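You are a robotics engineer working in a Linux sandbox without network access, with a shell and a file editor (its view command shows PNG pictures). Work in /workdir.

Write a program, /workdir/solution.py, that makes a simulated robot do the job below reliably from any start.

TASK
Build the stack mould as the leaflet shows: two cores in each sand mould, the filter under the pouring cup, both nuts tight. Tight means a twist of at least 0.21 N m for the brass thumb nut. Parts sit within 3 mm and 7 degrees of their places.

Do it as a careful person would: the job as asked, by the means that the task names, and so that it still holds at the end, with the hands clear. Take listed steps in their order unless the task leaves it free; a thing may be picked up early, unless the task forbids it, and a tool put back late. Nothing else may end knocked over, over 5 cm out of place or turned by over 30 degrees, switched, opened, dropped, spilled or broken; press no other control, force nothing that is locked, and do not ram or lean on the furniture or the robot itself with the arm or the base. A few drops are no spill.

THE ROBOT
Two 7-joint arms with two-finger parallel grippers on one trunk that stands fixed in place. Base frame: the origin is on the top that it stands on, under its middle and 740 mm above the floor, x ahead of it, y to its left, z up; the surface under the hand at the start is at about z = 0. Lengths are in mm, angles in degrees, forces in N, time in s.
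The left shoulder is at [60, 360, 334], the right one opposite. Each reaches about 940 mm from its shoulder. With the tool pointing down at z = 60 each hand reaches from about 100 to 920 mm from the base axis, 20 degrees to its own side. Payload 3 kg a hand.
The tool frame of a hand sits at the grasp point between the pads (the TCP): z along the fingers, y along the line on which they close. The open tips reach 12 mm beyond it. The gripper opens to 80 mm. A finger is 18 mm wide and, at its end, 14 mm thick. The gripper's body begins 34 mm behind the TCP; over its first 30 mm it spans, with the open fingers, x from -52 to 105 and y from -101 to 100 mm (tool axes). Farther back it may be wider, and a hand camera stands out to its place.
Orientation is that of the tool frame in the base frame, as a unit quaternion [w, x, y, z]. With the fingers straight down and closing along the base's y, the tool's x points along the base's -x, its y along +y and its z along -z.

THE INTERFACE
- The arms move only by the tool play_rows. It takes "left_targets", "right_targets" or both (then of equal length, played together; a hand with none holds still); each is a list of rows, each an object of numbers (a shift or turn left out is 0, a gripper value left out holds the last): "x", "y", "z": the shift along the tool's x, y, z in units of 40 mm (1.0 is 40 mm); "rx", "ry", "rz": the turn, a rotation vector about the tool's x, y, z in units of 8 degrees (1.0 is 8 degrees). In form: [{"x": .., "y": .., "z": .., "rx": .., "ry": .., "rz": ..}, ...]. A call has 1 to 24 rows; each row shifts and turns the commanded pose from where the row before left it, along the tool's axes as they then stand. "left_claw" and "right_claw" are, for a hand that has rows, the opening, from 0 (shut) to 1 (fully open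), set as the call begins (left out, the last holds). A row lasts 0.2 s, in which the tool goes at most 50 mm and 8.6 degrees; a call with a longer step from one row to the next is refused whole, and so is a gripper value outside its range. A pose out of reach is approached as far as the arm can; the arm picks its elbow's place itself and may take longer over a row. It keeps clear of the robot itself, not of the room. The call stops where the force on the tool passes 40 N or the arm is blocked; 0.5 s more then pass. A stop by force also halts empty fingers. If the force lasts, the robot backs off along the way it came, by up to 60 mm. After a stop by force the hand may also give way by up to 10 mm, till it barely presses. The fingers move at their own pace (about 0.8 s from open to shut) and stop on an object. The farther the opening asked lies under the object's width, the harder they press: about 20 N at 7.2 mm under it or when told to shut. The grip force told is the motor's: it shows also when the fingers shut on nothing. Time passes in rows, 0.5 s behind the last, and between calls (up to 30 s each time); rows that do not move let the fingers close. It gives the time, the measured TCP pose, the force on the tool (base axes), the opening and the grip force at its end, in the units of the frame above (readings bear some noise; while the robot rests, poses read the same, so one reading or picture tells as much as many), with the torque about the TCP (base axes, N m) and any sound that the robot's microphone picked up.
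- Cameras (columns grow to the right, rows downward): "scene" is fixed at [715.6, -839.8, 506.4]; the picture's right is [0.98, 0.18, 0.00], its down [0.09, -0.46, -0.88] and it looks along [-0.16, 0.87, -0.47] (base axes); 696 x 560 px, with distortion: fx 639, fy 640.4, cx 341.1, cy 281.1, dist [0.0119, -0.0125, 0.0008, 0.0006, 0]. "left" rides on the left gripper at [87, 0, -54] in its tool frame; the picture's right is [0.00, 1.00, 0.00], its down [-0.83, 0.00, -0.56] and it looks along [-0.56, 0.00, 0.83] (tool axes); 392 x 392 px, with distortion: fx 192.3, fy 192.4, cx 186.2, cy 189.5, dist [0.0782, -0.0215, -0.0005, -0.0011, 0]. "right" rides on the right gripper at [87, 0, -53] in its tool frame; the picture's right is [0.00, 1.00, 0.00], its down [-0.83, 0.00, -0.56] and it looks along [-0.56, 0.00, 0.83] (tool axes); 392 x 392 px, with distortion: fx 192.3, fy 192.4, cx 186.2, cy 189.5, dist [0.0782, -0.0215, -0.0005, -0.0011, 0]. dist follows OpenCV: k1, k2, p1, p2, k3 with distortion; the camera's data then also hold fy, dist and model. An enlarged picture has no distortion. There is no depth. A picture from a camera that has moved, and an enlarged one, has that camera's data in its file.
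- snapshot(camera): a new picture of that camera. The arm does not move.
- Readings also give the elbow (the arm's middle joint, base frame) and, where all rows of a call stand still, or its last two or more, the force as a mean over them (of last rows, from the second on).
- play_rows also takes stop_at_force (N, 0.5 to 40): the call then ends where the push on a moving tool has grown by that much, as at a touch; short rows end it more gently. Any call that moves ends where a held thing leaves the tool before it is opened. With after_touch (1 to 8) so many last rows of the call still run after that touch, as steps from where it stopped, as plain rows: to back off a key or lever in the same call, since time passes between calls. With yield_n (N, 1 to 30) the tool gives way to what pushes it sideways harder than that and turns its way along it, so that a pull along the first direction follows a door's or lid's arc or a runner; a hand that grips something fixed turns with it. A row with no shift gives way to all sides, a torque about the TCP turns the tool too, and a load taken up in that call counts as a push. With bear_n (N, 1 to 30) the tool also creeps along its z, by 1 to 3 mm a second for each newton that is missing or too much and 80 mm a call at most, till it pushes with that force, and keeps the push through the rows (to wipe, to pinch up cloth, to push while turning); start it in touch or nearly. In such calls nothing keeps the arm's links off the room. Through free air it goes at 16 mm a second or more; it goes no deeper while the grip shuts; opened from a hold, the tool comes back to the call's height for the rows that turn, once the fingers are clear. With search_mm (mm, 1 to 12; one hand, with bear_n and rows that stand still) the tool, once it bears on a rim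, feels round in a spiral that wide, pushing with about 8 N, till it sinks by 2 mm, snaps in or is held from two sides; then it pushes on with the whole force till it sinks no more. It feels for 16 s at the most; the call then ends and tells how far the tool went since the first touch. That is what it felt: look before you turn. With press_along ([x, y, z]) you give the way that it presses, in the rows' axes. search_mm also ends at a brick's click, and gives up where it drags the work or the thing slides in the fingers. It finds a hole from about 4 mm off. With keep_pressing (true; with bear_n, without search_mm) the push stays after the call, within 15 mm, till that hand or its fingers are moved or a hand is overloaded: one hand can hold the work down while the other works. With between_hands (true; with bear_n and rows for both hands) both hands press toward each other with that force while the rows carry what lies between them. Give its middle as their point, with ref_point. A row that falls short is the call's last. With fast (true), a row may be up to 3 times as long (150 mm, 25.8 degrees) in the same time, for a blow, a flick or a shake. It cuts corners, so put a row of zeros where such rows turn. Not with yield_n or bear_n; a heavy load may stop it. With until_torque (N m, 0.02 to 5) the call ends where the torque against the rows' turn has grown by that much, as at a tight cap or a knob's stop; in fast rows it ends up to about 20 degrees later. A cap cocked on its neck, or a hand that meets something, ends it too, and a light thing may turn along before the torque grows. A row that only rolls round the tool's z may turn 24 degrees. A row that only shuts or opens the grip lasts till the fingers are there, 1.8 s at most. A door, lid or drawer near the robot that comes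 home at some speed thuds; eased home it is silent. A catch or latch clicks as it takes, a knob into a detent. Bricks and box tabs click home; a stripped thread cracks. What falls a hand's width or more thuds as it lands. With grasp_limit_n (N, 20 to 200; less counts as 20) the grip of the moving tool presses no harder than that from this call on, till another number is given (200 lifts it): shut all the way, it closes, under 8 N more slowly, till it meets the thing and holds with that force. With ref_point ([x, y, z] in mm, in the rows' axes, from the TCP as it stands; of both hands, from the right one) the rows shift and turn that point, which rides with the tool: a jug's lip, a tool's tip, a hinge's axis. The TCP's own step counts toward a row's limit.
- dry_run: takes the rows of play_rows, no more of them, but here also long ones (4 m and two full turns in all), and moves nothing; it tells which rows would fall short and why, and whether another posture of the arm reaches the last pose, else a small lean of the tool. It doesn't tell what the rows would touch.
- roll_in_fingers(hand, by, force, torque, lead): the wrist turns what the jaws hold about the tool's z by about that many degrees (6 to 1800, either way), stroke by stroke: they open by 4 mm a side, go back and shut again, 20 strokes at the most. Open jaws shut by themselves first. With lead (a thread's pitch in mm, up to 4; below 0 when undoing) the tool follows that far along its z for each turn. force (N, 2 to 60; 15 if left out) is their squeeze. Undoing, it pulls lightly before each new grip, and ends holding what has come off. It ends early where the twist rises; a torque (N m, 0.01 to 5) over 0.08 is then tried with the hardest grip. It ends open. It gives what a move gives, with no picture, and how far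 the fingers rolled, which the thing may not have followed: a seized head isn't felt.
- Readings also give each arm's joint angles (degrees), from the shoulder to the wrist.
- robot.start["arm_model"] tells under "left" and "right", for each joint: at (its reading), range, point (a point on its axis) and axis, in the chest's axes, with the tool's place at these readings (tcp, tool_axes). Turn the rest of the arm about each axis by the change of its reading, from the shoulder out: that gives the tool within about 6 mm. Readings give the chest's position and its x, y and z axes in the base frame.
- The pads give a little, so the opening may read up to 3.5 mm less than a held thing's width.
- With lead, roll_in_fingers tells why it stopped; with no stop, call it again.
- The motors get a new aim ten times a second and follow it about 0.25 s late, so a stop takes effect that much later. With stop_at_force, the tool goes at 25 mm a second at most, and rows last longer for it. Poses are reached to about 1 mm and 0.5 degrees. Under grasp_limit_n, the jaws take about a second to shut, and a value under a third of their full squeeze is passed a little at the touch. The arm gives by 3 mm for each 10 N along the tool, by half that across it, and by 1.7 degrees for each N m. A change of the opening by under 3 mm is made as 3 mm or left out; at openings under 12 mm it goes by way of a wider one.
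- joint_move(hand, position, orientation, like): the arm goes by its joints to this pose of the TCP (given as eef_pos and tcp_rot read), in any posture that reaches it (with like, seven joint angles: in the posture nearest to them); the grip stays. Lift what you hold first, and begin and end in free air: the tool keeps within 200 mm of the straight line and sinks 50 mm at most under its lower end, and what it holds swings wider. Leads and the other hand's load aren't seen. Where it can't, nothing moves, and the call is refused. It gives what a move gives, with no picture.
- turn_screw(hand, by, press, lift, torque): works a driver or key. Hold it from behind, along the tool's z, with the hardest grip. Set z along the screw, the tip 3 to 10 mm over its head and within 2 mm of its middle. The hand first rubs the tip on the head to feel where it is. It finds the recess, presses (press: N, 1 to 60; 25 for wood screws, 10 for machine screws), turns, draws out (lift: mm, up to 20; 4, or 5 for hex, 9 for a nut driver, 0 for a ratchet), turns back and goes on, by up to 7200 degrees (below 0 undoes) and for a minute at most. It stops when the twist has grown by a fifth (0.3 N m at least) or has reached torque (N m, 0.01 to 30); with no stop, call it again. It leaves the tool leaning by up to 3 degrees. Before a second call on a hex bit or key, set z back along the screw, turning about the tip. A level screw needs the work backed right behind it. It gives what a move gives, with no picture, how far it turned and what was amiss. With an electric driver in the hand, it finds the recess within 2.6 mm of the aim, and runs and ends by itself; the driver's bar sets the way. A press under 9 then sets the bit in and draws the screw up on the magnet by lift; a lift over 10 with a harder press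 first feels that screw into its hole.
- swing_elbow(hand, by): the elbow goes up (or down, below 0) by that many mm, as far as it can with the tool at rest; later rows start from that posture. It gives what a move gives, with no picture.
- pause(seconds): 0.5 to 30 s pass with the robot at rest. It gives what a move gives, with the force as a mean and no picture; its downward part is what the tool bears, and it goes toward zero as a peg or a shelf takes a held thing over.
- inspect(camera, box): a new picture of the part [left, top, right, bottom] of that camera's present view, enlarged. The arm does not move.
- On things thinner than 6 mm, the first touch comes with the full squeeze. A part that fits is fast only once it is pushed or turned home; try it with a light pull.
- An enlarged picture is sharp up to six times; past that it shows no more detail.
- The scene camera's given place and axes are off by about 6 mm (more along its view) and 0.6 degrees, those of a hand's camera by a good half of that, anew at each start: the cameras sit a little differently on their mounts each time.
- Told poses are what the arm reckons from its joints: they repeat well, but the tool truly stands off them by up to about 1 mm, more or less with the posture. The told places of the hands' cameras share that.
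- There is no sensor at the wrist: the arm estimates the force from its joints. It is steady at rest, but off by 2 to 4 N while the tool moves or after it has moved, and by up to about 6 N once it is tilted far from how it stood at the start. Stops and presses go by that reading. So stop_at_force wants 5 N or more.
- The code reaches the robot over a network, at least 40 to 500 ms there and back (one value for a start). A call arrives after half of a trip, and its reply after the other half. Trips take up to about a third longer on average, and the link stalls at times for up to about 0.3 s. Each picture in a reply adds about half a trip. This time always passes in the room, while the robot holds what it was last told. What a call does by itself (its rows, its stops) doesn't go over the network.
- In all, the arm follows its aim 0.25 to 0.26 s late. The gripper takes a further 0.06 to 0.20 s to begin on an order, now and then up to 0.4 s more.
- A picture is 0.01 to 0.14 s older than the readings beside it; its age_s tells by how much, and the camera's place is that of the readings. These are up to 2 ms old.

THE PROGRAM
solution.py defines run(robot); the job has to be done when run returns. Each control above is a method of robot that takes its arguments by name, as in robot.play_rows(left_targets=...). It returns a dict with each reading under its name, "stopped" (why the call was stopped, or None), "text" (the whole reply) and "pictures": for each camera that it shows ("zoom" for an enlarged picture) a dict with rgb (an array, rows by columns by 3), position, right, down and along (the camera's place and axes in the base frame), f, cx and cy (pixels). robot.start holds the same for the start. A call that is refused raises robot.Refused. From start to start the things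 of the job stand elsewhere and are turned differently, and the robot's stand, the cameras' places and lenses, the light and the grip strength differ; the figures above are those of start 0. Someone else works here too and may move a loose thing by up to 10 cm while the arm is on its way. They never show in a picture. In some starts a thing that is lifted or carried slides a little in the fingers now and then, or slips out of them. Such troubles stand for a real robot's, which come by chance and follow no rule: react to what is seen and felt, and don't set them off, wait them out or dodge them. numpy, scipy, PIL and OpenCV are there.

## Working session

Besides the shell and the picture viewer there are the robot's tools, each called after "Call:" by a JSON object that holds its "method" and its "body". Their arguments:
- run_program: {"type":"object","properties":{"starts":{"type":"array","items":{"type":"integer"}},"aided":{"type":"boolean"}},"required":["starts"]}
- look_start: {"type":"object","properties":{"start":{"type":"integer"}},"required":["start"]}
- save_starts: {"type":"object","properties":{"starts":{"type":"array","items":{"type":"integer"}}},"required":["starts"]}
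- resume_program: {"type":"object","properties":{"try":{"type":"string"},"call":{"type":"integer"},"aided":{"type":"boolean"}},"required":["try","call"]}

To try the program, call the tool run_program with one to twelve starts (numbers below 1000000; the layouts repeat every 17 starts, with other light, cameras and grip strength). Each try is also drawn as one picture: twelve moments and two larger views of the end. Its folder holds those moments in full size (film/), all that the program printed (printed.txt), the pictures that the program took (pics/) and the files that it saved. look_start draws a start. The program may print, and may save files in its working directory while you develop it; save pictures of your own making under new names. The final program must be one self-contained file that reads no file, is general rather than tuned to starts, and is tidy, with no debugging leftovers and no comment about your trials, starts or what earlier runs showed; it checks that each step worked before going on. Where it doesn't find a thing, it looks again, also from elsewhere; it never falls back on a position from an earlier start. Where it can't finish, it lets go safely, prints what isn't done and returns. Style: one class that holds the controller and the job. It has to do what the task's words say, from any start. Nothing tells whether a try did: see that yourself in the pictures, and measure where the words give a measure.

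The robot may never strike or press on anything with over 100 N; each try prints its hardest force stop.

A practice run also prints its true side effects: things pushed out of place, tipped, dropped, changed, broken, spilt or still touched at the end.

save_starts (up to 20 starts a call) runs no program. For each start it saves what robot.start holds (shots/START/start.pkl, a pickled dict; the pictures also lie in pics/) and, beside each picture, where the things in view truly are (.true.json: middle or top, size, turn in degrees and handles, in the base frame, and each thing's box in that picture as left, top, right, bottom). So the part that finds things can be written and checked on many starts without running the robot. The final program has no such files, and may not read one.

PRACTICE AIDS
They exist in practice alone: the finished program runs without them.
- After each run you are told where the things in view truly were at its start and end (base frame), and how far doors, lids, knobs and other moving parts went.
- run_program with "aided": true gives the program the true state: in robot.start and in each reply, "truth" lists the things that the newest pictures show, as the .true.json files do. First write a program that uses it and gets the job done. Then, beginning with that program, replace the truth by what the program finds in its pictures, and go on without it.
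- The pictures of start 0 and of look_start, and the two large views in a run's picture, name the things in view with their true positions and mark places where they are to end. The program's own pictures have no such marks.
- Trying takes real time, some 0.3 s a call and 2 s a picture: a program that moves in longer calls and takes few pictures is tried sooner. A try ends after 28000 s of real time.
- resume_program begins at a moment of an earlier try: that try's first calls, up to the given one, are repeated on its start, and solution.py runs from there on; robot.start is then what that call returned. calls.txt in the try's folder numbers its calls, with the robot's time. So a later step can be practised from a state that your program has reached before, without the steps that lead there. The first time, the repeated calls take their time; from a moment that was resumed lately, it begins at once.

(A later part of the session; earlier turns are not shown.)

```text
      #52 t58 r n12 [ 316.1 -169.2  133.2] e[ 0.9 -0.3 -0.4] r0.1 F[-3.  1. -0.] M[ 0.18 -0.29 -0.01] w80.0 g0.0 q[ 18 -13  22 -23] sag2  
      #54 t61 r n12 [344.  -46.6 132.9] e[ 0.4 -0.1 -0.7] r0.4 F[-2. -2. -0.] M[ 0.31 -0.36 -0.1 ] w80.0 g0.0 q[ 24   2  24 -76] sag1  
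      #56 t64 r n11 [202.3 -18.9 133.5] e[-0.7 -0.7 -0.1] r0.2 F[ 1. -1. -1.] M[0.09 0.06 0.03] w80.0 g0.1 q[  42   -8   28 -149] sag1  
   calib right [-0.92 -3.43  3.35] [ 0.1   0.48 -0.15] [0.79 0.72 0.77 0.72]
      #61 t90 r n12 [ 131.7 -177.6   89.8] e[-0.   0.2  0.6] r0.3 F[-2. -2.  1.] M[ 0.13 -0.09  0.01] w80.0 g0.1 q[ 32 -74 111 -84] sag264  
    swing_elbow 264 t 91.1 [131.5, -176.9, 89.7] elbow [-183.0, -372.9, 550.9] q [ 22 -44 101 174  28  46 -62] None None None 
      #64 t93 r n15 [ 162.8 -160.3   82.9] e[-71.6 -39.   28.1] r55.1 F[-4. -4. -0.] M[ 0.41 -0.34  0.34] w80.0 g0.1 q[ -3 -46 105 -58] sag107  
    swing_elbow 67 t 94.0 [162.7, -160.4, 82.7] elbow [-90.9, -252.1, 603.0] q [-10 -28 103 164   6  50 -40] None None None 
Trying again: row 1 steps farther than a row can; nothing moved
Trying again: row 1 steps farther than a row can; nothing moved
Trying again: row 1 steps farther than a row can; nothing moved
Trying again: row 1 steps farther than a row can; nothing moved
Trying again: row 1 steps farther than a row can; nothing moved
Trying again: row 1 steps farther than a row can; nothing moved
Trying again: row 1 steps farther than a row can; nothing moved
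Trying again: row 1 steps farther than a row can; nothing moved
Trying again: row 1 steps farther than a row can; nothing moved
Trying again: row 1 steps farther than a row can; nothing moved
Trying again: row 1 steps farther than a row can; nothing moved
Trying again: row 1 steps farther than a row can; nothing moved
Trying again: row 1 steps farther than a row can; nothing moved
Not done: mould, core, core, mould, core, core, mould, core, core, mould, core, core, cover, filter, plate, collar, collar, nut, nut, cup
.
.
.
.
.
.
.
.
.
.
.
.
.
.
.
.
.
.
.
.
.
.
.
.
.
.
.
.
.
.
END t 94.0 real 224 left 20 surveys 1

start 66: the program ran to its end; ended at 1467 s after 664 calls; force stops 0; side effects: none; picture: runs/031_start66/film.png
truly, at the start (base frame, mm): mould stack base middle [534.0, 48.0, 97.0], turned -168.0 degrees; sand mould middle [403.0, -328.0, 24.0], turned -165.0 degrees; white core middle [545.0, -273.0, 22.0], turned -10.0 degrees; white core middle [571.0, -354.0, 12.0], turned 63.0 degrees; sand mould middle [428.0, -182.0, 24.0], turned -175.0 degrees; white core middle [610.0, -337.0, 12.0], turned -112.0 degrees; white core middle [571.0, -303.0, 22.0], turned -176.0 degrees; sand mould middle [465.0, -102.0, 24.0], turned 180.0 degrees; white core middle [607.0, -170.0, 22.0], turned -165.0 degrees; white core middle [677.0, -278.0, 22.0], turned 14.0 degrees; sand mould middle [465.0, 282.0, 24.0], turned 180.0 degrees; white core middle [646.0, -89.0, 22.0], turned -53.0 degrees; white core middle [706.0, -80.0, 8.0], turned 88.0 degrees; brown cover mould middle [465.0, 370.0, 22.0], turned 180.0 degrees; foam filter middle [593.0, 183.0, 9.0], turned 2.0 degrees; blue clamp plate middle [465.0, 458.0, 24.0], turned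 180.0 degrees
truly, at the end (base frame, mm): mould stack base middle [534.0, 48.0, 97.0], turned -168.0 degrees; sand mould middle [534.0, 48.0, 115.0], turned -168.0 degrees; sand mould middle [534.0, 47.0, 59.0], turned -168.0 degrees; sand mould middle [534.0, 48.0, 87.0], turned -168.0 degrees; sand mould middle [534.0, 47.0, 31.0], turned -168.0 degrees; white core middle [570.0, 55.0, 127.0], turned 104.0 degrees; brown cover mould middle [534.0, 47.0, 141.0], turned -168.0 degrees; foam filter middle [535.0, 47.0, 156.0], turned -28.0 degrees; blue clamp plate middle [533.0, 47.0, 157.0], turned -168.0 degrees; spacer collar middle [607.0, 63.0, 167.0], turned 87.0 degrees; spacer collar middle [461.0, 32.0, 167.0], turned -132.0 degrees; pouring cup middle [534.0, 47.0, 179.0], turned 100.0 degrees; brass thumb nut middle [461.0, 32.0, 180.0], turned 97.0 degrees; brass thumb nut middle [607.0, 63.0, 180.0], turned 179.0 degrees; mould clamp board middle [520.0, 370.0, 10.0], turned 90.0 degrees; folded orange t-shirt middle [235.0, 674.0, 29.0], turned 91.0 degrees
g1  
   ledge 10 r0 True h3.0
      #625 t1394 l n4 [533.9  46.  202.9] e[0.5 0.2 3.3] r0.4 F[-1. -0. -1.] M[-0.12 -0.17  0.05] w55.5 g17.5 q[ 11  14  23 -27] sag2 stopped in row 4 (left hand): TOUCH 
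   insert True
      #626 t1396 l n1 [533.9  46.  202.8] e[ 0.   0.  -0.1] r0.0 F[-1. -0. -1.] M[-0.11 -0.18  0.05] w69.5 g0.0 q[ 11  14  23 -27] sag2  
      #627 t1398 l n4 [534.   45.9 237.8] e[ 0.1 -0.1  0. ] r0.2 F[ 0. -1. -3.] M[ 0.01  0.   -0.01] w69.5 g0.1 q[ 11  11  24 -29] sag1  
   seated v184 True cup [533.9  46.7 179.3] yaw 11.9 lean 0.0 s0.00 off [0.6 0.4 0.7] sup [0.58] 
      #629 t1402 l n14 [399.5 470.5 328.8] e[-0.5  0.5 -1.2] r0.2 F[-0. -1. -2.] M[-0.03  0.03 -0.06] w69.5 g0.1 q[-16 -34  -2 -17] sag0  
The stack mould is built.
      #630 t1406 l n17 [459.8  29.1 227.7] e[ 0.  -0.6 -0.6] r0.3 F[ 0.  0. -2.] M[-0.12  0.   -0.06] w41.6 g0.0 q[ 14   3  26 -23] sag1  
      #631 t1410 l n14 [460.4  29.4 188.8] e[ 0.6 -0.3  0.5] r0.3 F[-1. -1. -3.] M[-0.06  0.03 -0.03] w41.6 g0.2 q[ 14   8  26 -21] sag1  
TWIST [(-64.3, 0.12), (-64.8, 0.08), (-66.0, 0.14), (-67.0, 0.14), (-68.0, 0.2), (-68.9, 0.29), (-69.9, 0.2), (-70.8, 0.35), (-71.8, 0.21), (-72.8, 0.35), (-73.7, 0.21), (-74.8, 0.19)] 36.0 None
      #645 t1432 l n3 [460.2  29.7 188.9] e[-0.9 -0.6  0. ] r0.8 F[-1.  0. -2.] M[-0.12 -0.06 -0.13] w41.9 g0.1 q[ 13   8  26 -32] sag1  
      #646 t1433 l n2 [460.   29.2 229.2] e[-0.2 -0.5  0.3] r0.4 F[ 0.  1. -4.] M[-0.08 -0.04 -0.05] w41.9 g0.0 q[ 13   3  27 -35] sag1  
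      #647 t1436 l n9 [606.3  60.1 228.3] e[-0.1 -1.6 -0.2] r0.4 F[-0.  0. -1.] M[-0.17 -0.03 -0.04] w41.9 g0.0 q[ 11  20  19 -19] sag2  
      #648 t1439 l n14 [606.3  61.7 188.5] e[-0.1  0.   0. ] r0.4 F[0. 0. 0.] M[-0.17  0.03  0.  ] w41.9 g0.1 q[ 11  24  19 -19] sag3  
TWIST [(-53.9, -0.16), (-54.5, -0.02), (-55.5, -0.01), (-56.7, 0.01), (-57.7, -0.1), (-58.8, -0.13), (-59.7, -0.11), (-61.0, -0.12), (-61.8, -0.27), (-63.1, -0.14), (-64.0, -0.33), (-64.8, -0.19)] 35.8 None
      #662 t1461 l n3 [605.8  62.  188.4] e[-1.5 -0.8  0. ] r0.4 F[ 0. -1. -2.] M[ 0.05 -0.08 -0.11] w41.6 g0.1 q[ 10  24  20 -29] sag3  
      #663 t1462 l n2 [605.6  61.1 229. ] e[-0.2 -0.9  0.6] r0.0 F[ 1.  1. -2.] M[-0.29  0.15  0.1 ] w41.6 g0.0 q[  9  20  21 -30] sag3  
      #664 t1467 l n18 [399.9 469.8 331.4] e[-0.1 -0.2  1.4] r0.2 F[-1. -2. -2.] M[ 0.12 -0.09 -0.04] w41.6 g0.0 q[-19 -34   1 -18] sag0  
.
.
.
.
.
.
.
.
.
.
.
.
.
.
.
.
.
.
.
.
.
.
.
.
.
.
.
.
.
.
END t 1466.9 real 2623 left 0 surveys 1

start 67: the program ran to its end; ended at 1467 s after 784 calls; force stops 0; side effects: none; picture: runs/031_start67/film.png
truly, at the start (base frame, mm): mould stack base middle [525.0, 57.0, 97.0], turned -178.0 degrees; sand mould middle [451.0, -292.0, 24.0], turned -8.0 degrees; white core middle [626.0, -363.0, 8.0], turned -166.0 degrees; white core middle [639.0, -201.0, 22.0], turned -161.0 degrees; sand mould middle [424.0, -186.0, 24.0], turned -4.0 degrees; white core middle [572.0, -213.0, 22.0], turned -20.0 degrees; white core middle [584.0, -344.0, 8.0], turned 2.0 degrees; sand mould middle [465.0, -102.0, 24.0], turned -180.0 degrees; white core middle [656.0, -106.0, 22.0], turned -133.0 degrees; white core middle [676.0, -145.0, 22.0], turned 141.0 degrees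; sand mould middle [443.0, 270.0, 24.0], turned -179.0 degrees; white core middle [595.0, -100.0, 22.0], turned 90.0 degrees; white core middle [652.0, -45.0, 12.0], turned 170.0 degrees; brown cover mould middle [442.0, 358.0, 22.0], turned -179.0 degrees; foam filter middle [571.0, 158.0, 9.0], turned -154.0 degrees; blue clamp plate middle [440.0, 446.0, 24.0], turned -179.0 degrees
truly, at the end (base frame, mm): mould stack base middle [525.0, 57.0, 97.0], turned -178.0 degrees; sand mould middle [524.0, 56.0, 115.0], turned 1.0 degrees; sand mould middle [525.0, 57.0, 87.0], turned 2.0 degrees; sand mould middle [525.0, 57.0, 31.0], turned -178.0 degrees; sand mould middle [525.0, 56.0, 59.0], turned -178.0 degrees; white core middle [562.0, 58.0, 43.0], turned 166.0 degrees; brown cover mould middle [524.0, 57.0, 141.0], turned -178.0 degrees; foam filter middle [524.0, 57.0, 157.0], turned -129.0 degrees; blue clamp plate middle [524.0, 57.0, 157.0], turned -178.0 degrees; spacer collar middle [450.0, 55.0, 167.0], turned 94.0 degrees; spacer collar middle [599.0, 59.0, 167.0], turned -100.0 degrees; pouring cup middle [524.0, 57.0, 179.0], turned 30.0 degrees; brass thumb nut middle [450.0, 55.0, 180.0], turned -6.0 degrees; brass thumb nut middle [600.0, 59.0, 180.0], turned 55.0 degrees; mould clamp board middle [497.0, 359.0, 10.0], turned 91.0 degrees; folded orange t-shirt middle [235.0, 674.0, 29.0], turned 91.0 degrees
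  24 -20] sag1  
   ledge 10 r0 True h2.6
      #745 t1407 l n4 [524.4  56.8 203.7] e[ 0.3 -0.1  3.3] r0.5 F[-3.  1. -0.] M[-0.09 -0.2   0.09] w55.9 g19.3 q[  9  12  24 -20] sag2 stopped in row 4 (left hand): TOUCH 
   insert True
      #746 t1408 l n1 [524.4  56.8 203.6] e[ 0.   0.  -0.1] r0.0 F[-3.  1. -1.] M[-0.08 -0.2   0.08] w69.6 g0.1 q[  9  12  24 -20] sag2  
      #747 t1410 l n4 [524.3  57.1 238.2] e[-0.1  0.3 -0.4] r0.0 F[-2. -0. -2.] M[-0.1  -0.22 -0.08] w69.6 g0.0 q[  9   8  25 -22] sag1  
   seated v231 True cup [523.9  57.9 179.7] yaw 2.0 lean 0.0 s0.00 off [0.4 0.3 0.6] sup [0.59] 
      #749 t1413 l n14 [397.5 470.4 328.2] e[-2.5  0.4 -1.8] r0.7 F[-1. -0. -1.] M[ 0.04 -0.22  0.1 ] w69.6 g0.1 q[-18 -34   0 -18] sag0  
The stack mould is built.
      #750 t1417 l n16 [448.3  54.5 227.2] e[-1.1 -0.1 -0.5] r0.3 F[-1. -0. -1.] M[ 0.01 -0.21  0.15] w41.8 g0.0 q[ 13  -1  25 -25] sag1  
      #751 t1420 l n14 [449.4  55.3 187.6] e[-0.   0.7 -0.1] r0.3 F[-2. -0. -0.] M[ 0.03 -0.12  0.16] w41.8 g0.1 q[ 13   4  25 -23] sag0  
TWIST [(-63.3, 0.06), (-64.1, 0.02), (-65.4, 0.0), (-66.2, -0.04), (-67.6, 0.06), (-68.4, 0.03), (-69.2, 0.07), (-69.8, 0.32), (-70.6, 0.19), (-71.7, 0.56), (-72.4, 0.35), (-73.4, 0.45)] 39.5 None
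      #765 t1438 l n3 [449.4  55.6 187.7] e[ 0.   0.  -0.1] r0.6 F[-2.  0. -0.] M[ 0.   -0.19  0.07] w42.2 g0.1 q[ 12   4  26 -34] sag1  
      #766 t1439 l n2 [449.5  55.3 228.1] e[ 0.1 -0.3  0.4] r0.5 F[-1. -1. -2.] M[ 0.   -0.06 -0.05] w42.2 g0.0 q[ 12  -1  26 -37] sag1  
      #767 t1441 l n9 [599.7  59.1 227.2] e[ 0.1 -0.6 -0.1] r0.2 F[-2.  1. -1.] M[-0.1  -0.18  0.1 ] w42.2 g0.0 q[ 11  19  19 -20] sag2  
      #768 t1445 l n14 [600.2  59.1 185.8] e[ 0.6 -0.6 -1.5] r0.3 F[-2.  0.  0.] M[-0.08 -0.17  0.1 ] w42.2 g0.0 q[ 12  23  18 -19] sag2  
TWIST [(-54.1, 0.29), (-54.6, 0.37), (-55.8, 0.44), (-56.5, 0.29), (-57.6, 0.26), (-58.6, 0.49), (-59.5, 0.56), (-60.5, 0.71), (-61.6, 0.41), (-62.5, 0.37), (-63.5, 0.56), (-64.4, 0.38)] 38.8 None
      #782 t1462 l n3 [600.   58.9 186.7] e[0. 0. 0.] r0.8 F[-2. -1. -1.] M[ 0.04 -0.1   0.15] w42.2 g0.1 q[ 10  23  20 -29] sag3  
      #783 t1463 l n2 [599.7  58.4 225.5] e[-0.3 -0.5 -1.2] r0.4 F[-2.  0. -2.] M[-0.07 -0.2   0.09] w42.2 g0.0 q[ 10  20  21 -31] sag3  
      #784 t1467 l n18 [401.2 470.7 330.7] e[1.2 0.7 0.7] r0.4 F[-0.  0. -1.] M[-0.04 -0.18  0.15] w42.2 g0.2 q[-18 -34   0 -19] sag0  
.
.
.
.
.
.
.
.
.
.
.
.
.
.
.
.
.
.
.
.
.
.
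.
.
.
.
.
.
.
.
END t 1467.1 real 2692 left 0 surveys 2
```

```bash
cd /workdir; ls; wc -l src/*.py; nproc
```

```text
dev
lay.py
m1.png
m2.png
pics
runs
shots
solution.py
src
start0
   17 src/a_head.py
  201 src/b_shapes.py
   87 src/c_vision.py
  312 src/d_survey.py
  251 src/e_plan.py
  673 src/f_job.py
 1541 total
2
```

```bash
cd /workdir; cat src/a_head.py src/e_plan.py
```

```text
"""Builds the stack mould as the leaflet shows.

The hand cameras find the parts by colour and measure them by fitting their shapes to the edges in the
pictures. Each part is measured before it is gripped, in the fingers, and in its place. Grips are chosen by
the room they leave the hand; a part that lies badly is first stood up on a free spot. Lengths are in mm,
angles in degrees, and poses are 4 x 4 matrices in the base frame.
"""
from functools import lru_cache
from itertools import product
from types import SimpleNamespace as Record

import cv2
import numpy as np
from numpy.linalg import inv, norm
from scipy import ndimage
from scipy.spatial.transform import Rotation



# -------------------------------------------------------------------------------------------- planning

SIDE = {'right': -1, 'left': 1}
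SHOULDER = {hand: np.array([60, 360 * side, 334]) for hand, side in SIDE.items()}
UPPER_ARM, FOREARM, WRIST_BACK, WRIST_OFFSET = 327, 393, 207, 88
DOWN = frame(axes=np.diag([-1.0, 1, -1]))
MARGINS = (1, 3, 5, 7, 11, 17)

# How each kind is held: the width between the pads, their opening round it, and the squeeze. For long parts also
# where the wall of a hollow can be pinched, and how thick it is. For round parts how far down the finger tips may
# go in its place, the height of its waist, and how far it may lean and still settle upright.
GRIPS = {
    'mould': Record(width=58, opening=68, squeeze=200, hollow=37, wall=12.4),
    'cover': Record(width=56, opening=70, squeeze=200, hollow=0, wall=15.4),
    'plate': Record(width=56, opening=70, squeeze=200, hollow=0, wall=7.5),
    'core': Record(width=16, opening=28, squeeze=20, floor=15.5, waist=16, lean=20),
    'filter': Record(width=30, opening=43, squeeze=20, floor=8, waist=11, lean=35),
    'collar': Record(width=22, opening=34, squeeze=20, floor=2, waist=8, lean=35),
    'nut': Record(width=29, opening=42, squeeze=20, floor=3, waist=11, lean=30),
    'cup': Record(width=56, opening=70, squeeze=20, floor=38, waist=46, lean=15),
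}


@lru_cache
def hand_points(opening):
    """Points on the faces of the fingers and on those of the rest of the hand, in the tool frame."""
    solid, fingers, body = hand_shape(opening), [], []
    for box in solid.boxes:
        group, step = (fingers, 4) if box[5] > -30 else (body, 8)
        group += product(*[np.linspace(a, b, int((b - a) / step) + 2) for a, b in box.reshape(3, 2)])
    (_, z0, z1, radius, _), = solid.cones
    body += [(radius * np.cos(a), radius * np.sin(a), z) for a in np.radians(range(0, 360, 10)) for z in np.arange(z1, z0, -12)]
    return [np.float32(points[distance(solid, points) > -0.5]) for points in (np.array(fingers), np.array(body))]


def skin(kind):
    """Points all over a part, in its own frame."""
    hull = np.vstack(SHAPES[kind].hulls)
    return np.float32(list(product(*[np.linspace(a, b, int((b - a) / 15) + 2) for a, b in zip(hull.min(axis=0), hull.max(axis=0))])))


def yaw_of(hand, poses):
    """The tool's turn about the vertical, and how far that is from the middle of the wrist's range."""
    neutral = heading((poses[..., :3, 3] - SHOULDER[hand]).T) - 45 * SIDE[hand]
    twist = (heading(poses[..., :3, 1].T) - 90 - neutral + 180) % 360 - 180
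    return neutral + twist, twist


def arm_joints(hand, poses):
    """For tool poses with the elbow up: the elbow, the wrist, and the way from the tool's axis to the wrist."""
    along, shoulder = poses[:, :3, 2], SHOULDER[hand]
    back, elbow = poses[:, :3, 3] - WRIST_BACK * along, shoulder
    for _ in range(2):
        offset = unit(np.cross(along, np.cross(elbow - back, along)))
        wrist = back + WRIST_OFFSET * offset
        span, way = norm(wrist - shoulder, axis=1, keepdims=True), unit(wrist - shoulder)
        foot = np.clip((span ** 2 + UPPER_ARM ** 2 - FOREARM ** 2) / (2 * span), -UPPER_ARM, UPPER_ARM)
        elbow = shoulder + foot * way + np.sqrt(UPPER_ARM ** 2 - foot ** 2) * unit((0, 0, 1) - way * way[:, 2:])
    return elbow, wrist, offset


def posture(hand, poses):
    """Points on the underside of the forearm for tool poses, and how hard each pose is for the arm (inf: too hard)."""
    elbow, wrist, offset = arm_joints(hand, poses)
    roll = np.degrees(np.arctan2(-(offset * poses[:, :3, 1]).sum(axis=1), (offset * poses[:, :3, 0]).sum(axis=1)))
    twist = np.maximum(np.abs(yaw_of(hand, poses)[1]), np.abs((180 - roll + 45 * SIDE[hand]) % 360 - 180))
    span, near = norm(wrist - SHOULDER[hand], axis=1), norm((wrist - SHOULDER[hand])[:, :2], axis=1)
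    across = np.maximum(-poses[:, 1, 3] * SIDE[hand], 0)
    strain = (twist / 140) ** 4 + np.exp((span - 705) / 12) + np.exp((200 - near) / 35) + (across / 120) ** 2
    strain[(twist > 150) | (span > 714) | (near < 130) | (across > 250)] = np.inf
    bowl = 58 * np.array([axes[:, 2] for axes in axis_turns() if axes[2, 2] < 0.01])
    joints = [wrist - 40 * offset] + [wrist + k * unit(elbow - wrist) for k in (0, 70, 140, 210)]
    return np.concatenate([joint[:, None] + bowl for joint in joints], axis=1), strain


def clear_of_robot():
    """Map of the places that lie far enough from the trunk and the shoulders for a hand to get there."""
    cells = np.moveaxis(np.indices(MAP_SIZE), 0, 2) + MAP_CORNER
    return np.all([norm(cells - place[:2], axis=2) > 170 for place in (np.zeros(2), *SHOULDER.values())], axis=0)


def widened(heights):
    """A map of heights, widened by each of the MARGINS."""
    maps = [heights]
    for radius in np.diff([0, *MARGINS]):
        maps.append(cv2.dilate(maps[-1], disc(int(radius))))
    return maps[1:]


def lack(heights, poses, points):
    """How far each pose has to rise for its points to be over a map of heights."""
    points = points @ np.float32(poses[:, :3, :3].transpose(0, 2, 1)) + np.float32(poses[:, None, :3, 3])
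    return (height_at(heights, points) - points[..., 2]).max(axis=1)


def lift_needed(hand, poses, opening, room, level):
    """How far each tool pose has to rise to keep the margin of a level; the fingers may come nearer."""
    fingers, body = hand_points(opening)
    forearm = posture(hand, poses)[0]
    arm = np.maximum(lack(room[level], poses, body), (height_at(room[max(level, 3)], forearm) - forearm[..., 2]).max(axis=1))
    return np.maximum(arm + MARGINS[level], lack(room[max(level - 1, 0)], poses, fingers) + 0.5)


def cost(hand, poses, opening, room):
    """How bad each tool pose is, by the arm's strain, the hand's slant and the room round it; inf rules it out."""
    slant, roll = np.degrees(np.arccos(np.clip(-poses[:, 2, 2], -1, 1))), np.abs(poses[:, 2, 1])
    costs = np.where((slant < 56) & (roll < 0.35), posture(hand, poses)[1] + (slant / 45) ** 2 + (roll / 0.2) ** 2, np.inf)
    live, margins = np.flatnonzero(np.isfinite(costs)), np.full(len(poses), 1e-9)
    for level in range(1, len(MARGINS)):
        if len(live):
            live = live[lift_needed(hand, poses[live], opening, room, level) <= 0]
            margins[live] = MARGINS[level]
    return np.where(margins > 1, costs + 12 / margins, np.inf)


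def between(hand, start, goal, step, swing=8.0):
    """Tool poses from start to goal, at most step mm and swing degrees apart, turning the way the wrist allows."""
    yaws = [yaw_of(hand, pose)[0] for pose in (start, goal)]
    first, last = [(spin(-yaw) @ pose)[:3, :3] for yaw, pose in zip(yaws, (start, goal))]
    tip, shift = Rotation.from_matrix(last @ first.T).as_rotvec(), goal[:3, 3] - start[:3, 3]
    count = 1 + int(max(norm(shift) / step, norm(np.degrees(tip) + [0, 0, yaws[1] - yaws[0]]) / swing))
    return [frame(start[:3, 3] + k * shift, spin(np.interp(k, (0, 1), yaws))[:3, :3] @ turn(k * tip) @ first)
            for k in np.arange(1, count + 1) / count]


def rows_through(poses):
    """The rows of play_rows that lead from the first pose through the others."""
    steps = [inv(a) @ b for a, b in zip(poses, poses[1:])]
    return [dict(zip(('x', 'y', 'z', 'rx', 'ry', 'rz'),
                     map(float, [*s[:3, 3] / 40, *np.degrees(Rotation.from_matrix(s[:3, :3]).as_rotvec()) / 8]))) for s in steps]


def pinch(height, tilt):
    """The tool's pose in a round part's frame, when the pads meet it at this height and lean by tilt."""
    return frame((0, 0, height)) @ pitch(tilt) @ DOWN @ frame((0, 0, -5))


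def placing_grips(kind):
    """Tool poses in a part's frame with which it can be put in its place, each with a cost of its own."""
    if kind == 'mould':
        return [(frame((-8, 1.8 * side, 29.5)) @ rolled(-12 * side) @ DOWN, 0) for side in (-1, 1)]
    if kind in LONG:
        height, offsets = (20, (0, 20, -20)) if kind == 'cover' else (13.5, (0, 25, -25, 50, -50, 62, -62))
        return [(frame((x, 0, height + 0.12 * abs(tilt))) @ pitch(tilt) @ DOWN, abs(x) / 40 + abs(tilt) / 30)
                for x, tilt in product(offsets, (-15, 0, 10, 20, 30))]
    tilts = np.radians([0] if kind == 'nut' else [-24, -16, -8, 0, 7, 14, 21, 28, 36, 45])
    return [(pinch(GRIPS[kind].floor + 7 * np.cos(a) + 9 * abs(np.sin(a)), np.degrees(a)), 0) for a in tilts]


def turned(pose, grip, kind):
    """The tool poses that a grip gives on a part, one for each way that the part can be turned and look the same."""
    return np.array([pose @ spin(yaw) @ grip for yaw in range(0, 360, 180 if kind in LONG else 6)])


def either_end(thing):
    """A part's pose and, if it may go either way up, the same pose reversed."""
    reverse = thing.pose @ frame((0, 0, HEIGHT[thing.kind])) @ pitch(180)
    return [thing.pose, reverse] if thing.kind in SYMMETRIC else [thing.pose]


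def shunned(poses, tried):
    """Extra cost of tool poses for being like ones that were tried in vain."""
    return sum(3 * np.exp(-norm((poses - pose)[:, :3] * (2, 2, 2, 0.04), axis=(1, 2)) ** 2) for pose in tried)


def direct_plans(hand, thing, goal, room, goal_room, tried):
    """Ways to take a part straight to the goal, each with the part's pose and the tool's poses there and at the goal."""
    hold = GRIPS[thing.kind]
    for pose, (grip, extra) in product(either_end(thing), placing_grips(thing.kind)):
        picks, places = turned(pose, grip, thing.kind), turned(goal, grip, thing.kind)
        costs = (cost(hand, picks, hold.opening, room) + shunned(picks, tried))[:, None] + extra
        if np.isfinite(costs).any():
            costs = costs + cost(hand, places, hold.opening, goal_room) + shunned(places, tried)
            costs += np.abs(yaw_of(hand, picks)[0][:, None] - yaw_of(hand, places)[0]) / 250
            for i, j in zip(*np.unravel_index(np.argsort(costs, axis=None)[:2], costs.shape)):
                if np.isfinite(costs[i, j]):
                    yield Record(cost=costs[i, j], hand=hand, pose=pose, pick=picks[i], place=places[j], final=True,
                                 width=hold.width, opening=hold.opening)


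def sliding_plans(hand, thing, room, tried):
    """Ways to draw a long part, pinched by the wall of a hollow, to where there is room to grip it."""
    kind, hold, body = thing.kind, GRIPS[thing.kind], skin(thing.kind) * np.float32((0.97, 0.9, 1))
    ways = np.array(list(product(range(-60, 61, 30), range(-60, 61, 10), [0]))) @ thing.pose[:3, :3].T * (1, 1, 0)
    blocked = np.max([lack(room[0], np.array([frame(k * way) for way in ways]) @ thing.pose, body) for k in (0.33, 0.67, 1)], axis=0)
    borne = height_at(room[0], middle(thing) + 1.3 * ways) >= height_at(room[0], middle(thing))
    ways = ways[(blocked < max(lack(room[0], thing.pose[None], body)[0], 0) + 3) & borne & (norm(ways, axis=1) > 1)]
    if not len(ways):
        return
    shifts = np.array([frame(way) for way in ways])
    later = np.min([cost(hand, shifts @ pick, hold.opening, room) + extra for grip, extra in placing_grips(kind)
                    for pick in turned(thing.pose, grip, kind)], axis=0) + norm(ways, axis=1) / 30
    for x, side, tilt in product({-hold.hollow, hold.hollow}, (-1, 1), (0, 12)):
        for pick in turned(thing.pose, frame((x, side * (28 - hold.wall / 2), HEIGHT[kind] + 8)) @ pitch(tilt) @ DOWN, kind):
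            costs = cost(hand, np.r_[[pick], shifts @ pick], hold.wall + 12, room)
            costs = costs[0] + shunned(pick[None], tried) + costs[1:] + later
            if np.isfinite(costs.min()):
                yield Record(cost=costs.min(), hand=hand, pose=thing.pose, pick=pick, place=shifts[costs.argmin()] @ pick,
                             final=False, width=hold.wall, opening=hold.wall + 12)


def free_spots(hand, near, room, past):
    """Some flat, free places on the bench within easy reach, near a given one."""
    low, high = cv2.erode(room[-1], np.ones((25, 25))), cv2.dilate(room[-1], np.ones((25, 25)))
    flat = (high == low) & (high <= BOARD_TOP) & (cv2.erode(room[0], np.ones((51, 51))) == high) & (past < -70)
    places = 40 * np.argwhere(flat[::40, ::40]) + MAP_CORNER
    out = norm(places - SHOULDER[hand][:2], axis=1)
    places = places[(out > 330) & (out < 680) & (places[:, 0] > 200) & (np.abs(places[:, 1] - SHOULDER[hand][1]) < 380)]
    places = places[np.argsort(norm(places - near[:2], axis=1))][:24:3]
    return np.c_[places, height_at(high, places)]


def resting_poses(hand, kind, grip, opening, places, room):
    """The best tool pose to set down a round part held with a grip on one of the places, with its cost.

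    The part is to settle upright; failing that, it is laid on its side to be taken anew.
    """
    best, grip = (np.inf, None), spin(90 - heading(grip[:3, int(abs(grip[2, 1]) < 0.7)])) @ grip
    for tilt in [t for t in (0, 8, -8, 14, -14, 20, -20, 28, -28, 35, -35) if abs(t) <= GRIPS[kind].lean] + [90, -90]:
        lying = raised(pitch(tilt), -underside(part(kind, pitch(tilt))))
        if (lying @ grip)[2, 2] < -0.55 and len(places):
            lying = raised(lying, np.clip(lack(np.zeros(MAP_SIZE, np.uint8), (lying @ grip)[None], hand_points(0)[0])[0] + 1, 0, 3))
            poses = np.array([frame(place) @ spin(yaw) @ lying @ grip for place in places for yaw in range(0, 360, 30)])
            costs = cost(hand, poses, opening, room) + min(2.5 * (tilt / GRIPS[kind].lean) ** 2, 15)
            best = min(best, (costs.min(), poses[costs.argmin()]), key=lambda option: option[0])
    return best


def staging_plans(hand, thing, room, past, tried):
    """Ways to move a round part that lies badly to a free place; one on its side may also be taken by its ends."""
    kind, hold, places = thing.kind, GRIPS[thing.kind], free_spots(hand, middle(thing), room, past)
    grips = [(pose, pinch(hold.waist, tilt) @ frame((x, 0, 0)), hold.width)
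             for pose, x in product(either_end(thing), (0, -5, 5)) for tilt in range(-180, 180, 12 if x else 4)]
    grips += [(thing.pose, frame((0, 0, HEIGHT[kind] / 2)) @ rolled(side) @ frame((x, 0, -5)), HEIGHT[kind])
              for side, x in product((-90, 90), (-5, 0, 5))]
    for pose, grip, width in grips:
        picks, opening = turned(pose, grip, kind), hold.opening - hold.width + width
        picks = picks[(picks[:, 2, 2] < -0.55) & (np.abs(picks[:, 2, 1]) < 0.35)]
        if len(picks):
            lifts = np.clip(lack(room[2], picks, hand_points(opening)[0]) + 1.2, 0, 6)
            picks[:, 2, 3] += lifts
            aside = abs((inv(grip) @ (0, 0, hold.waist, 1))[0])
            costs = cost(hand, picks, opening, room) + lifts / 8 + aside / 2.5 + shunned(picks, tried)
            if np.isfinite(costs.min()):
                pick = picks[costs.argmin()]
                extra, place = resting_poses(hand, kind, inv(pose) @ pick, opening, places, room)
                if np.isfinite(extra):
                    yield Record(cost=costs.min() + extra, hand=hand, pose=pose, pick=pick, place=place, final=False,
                                 width=width, opening=opening)
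```

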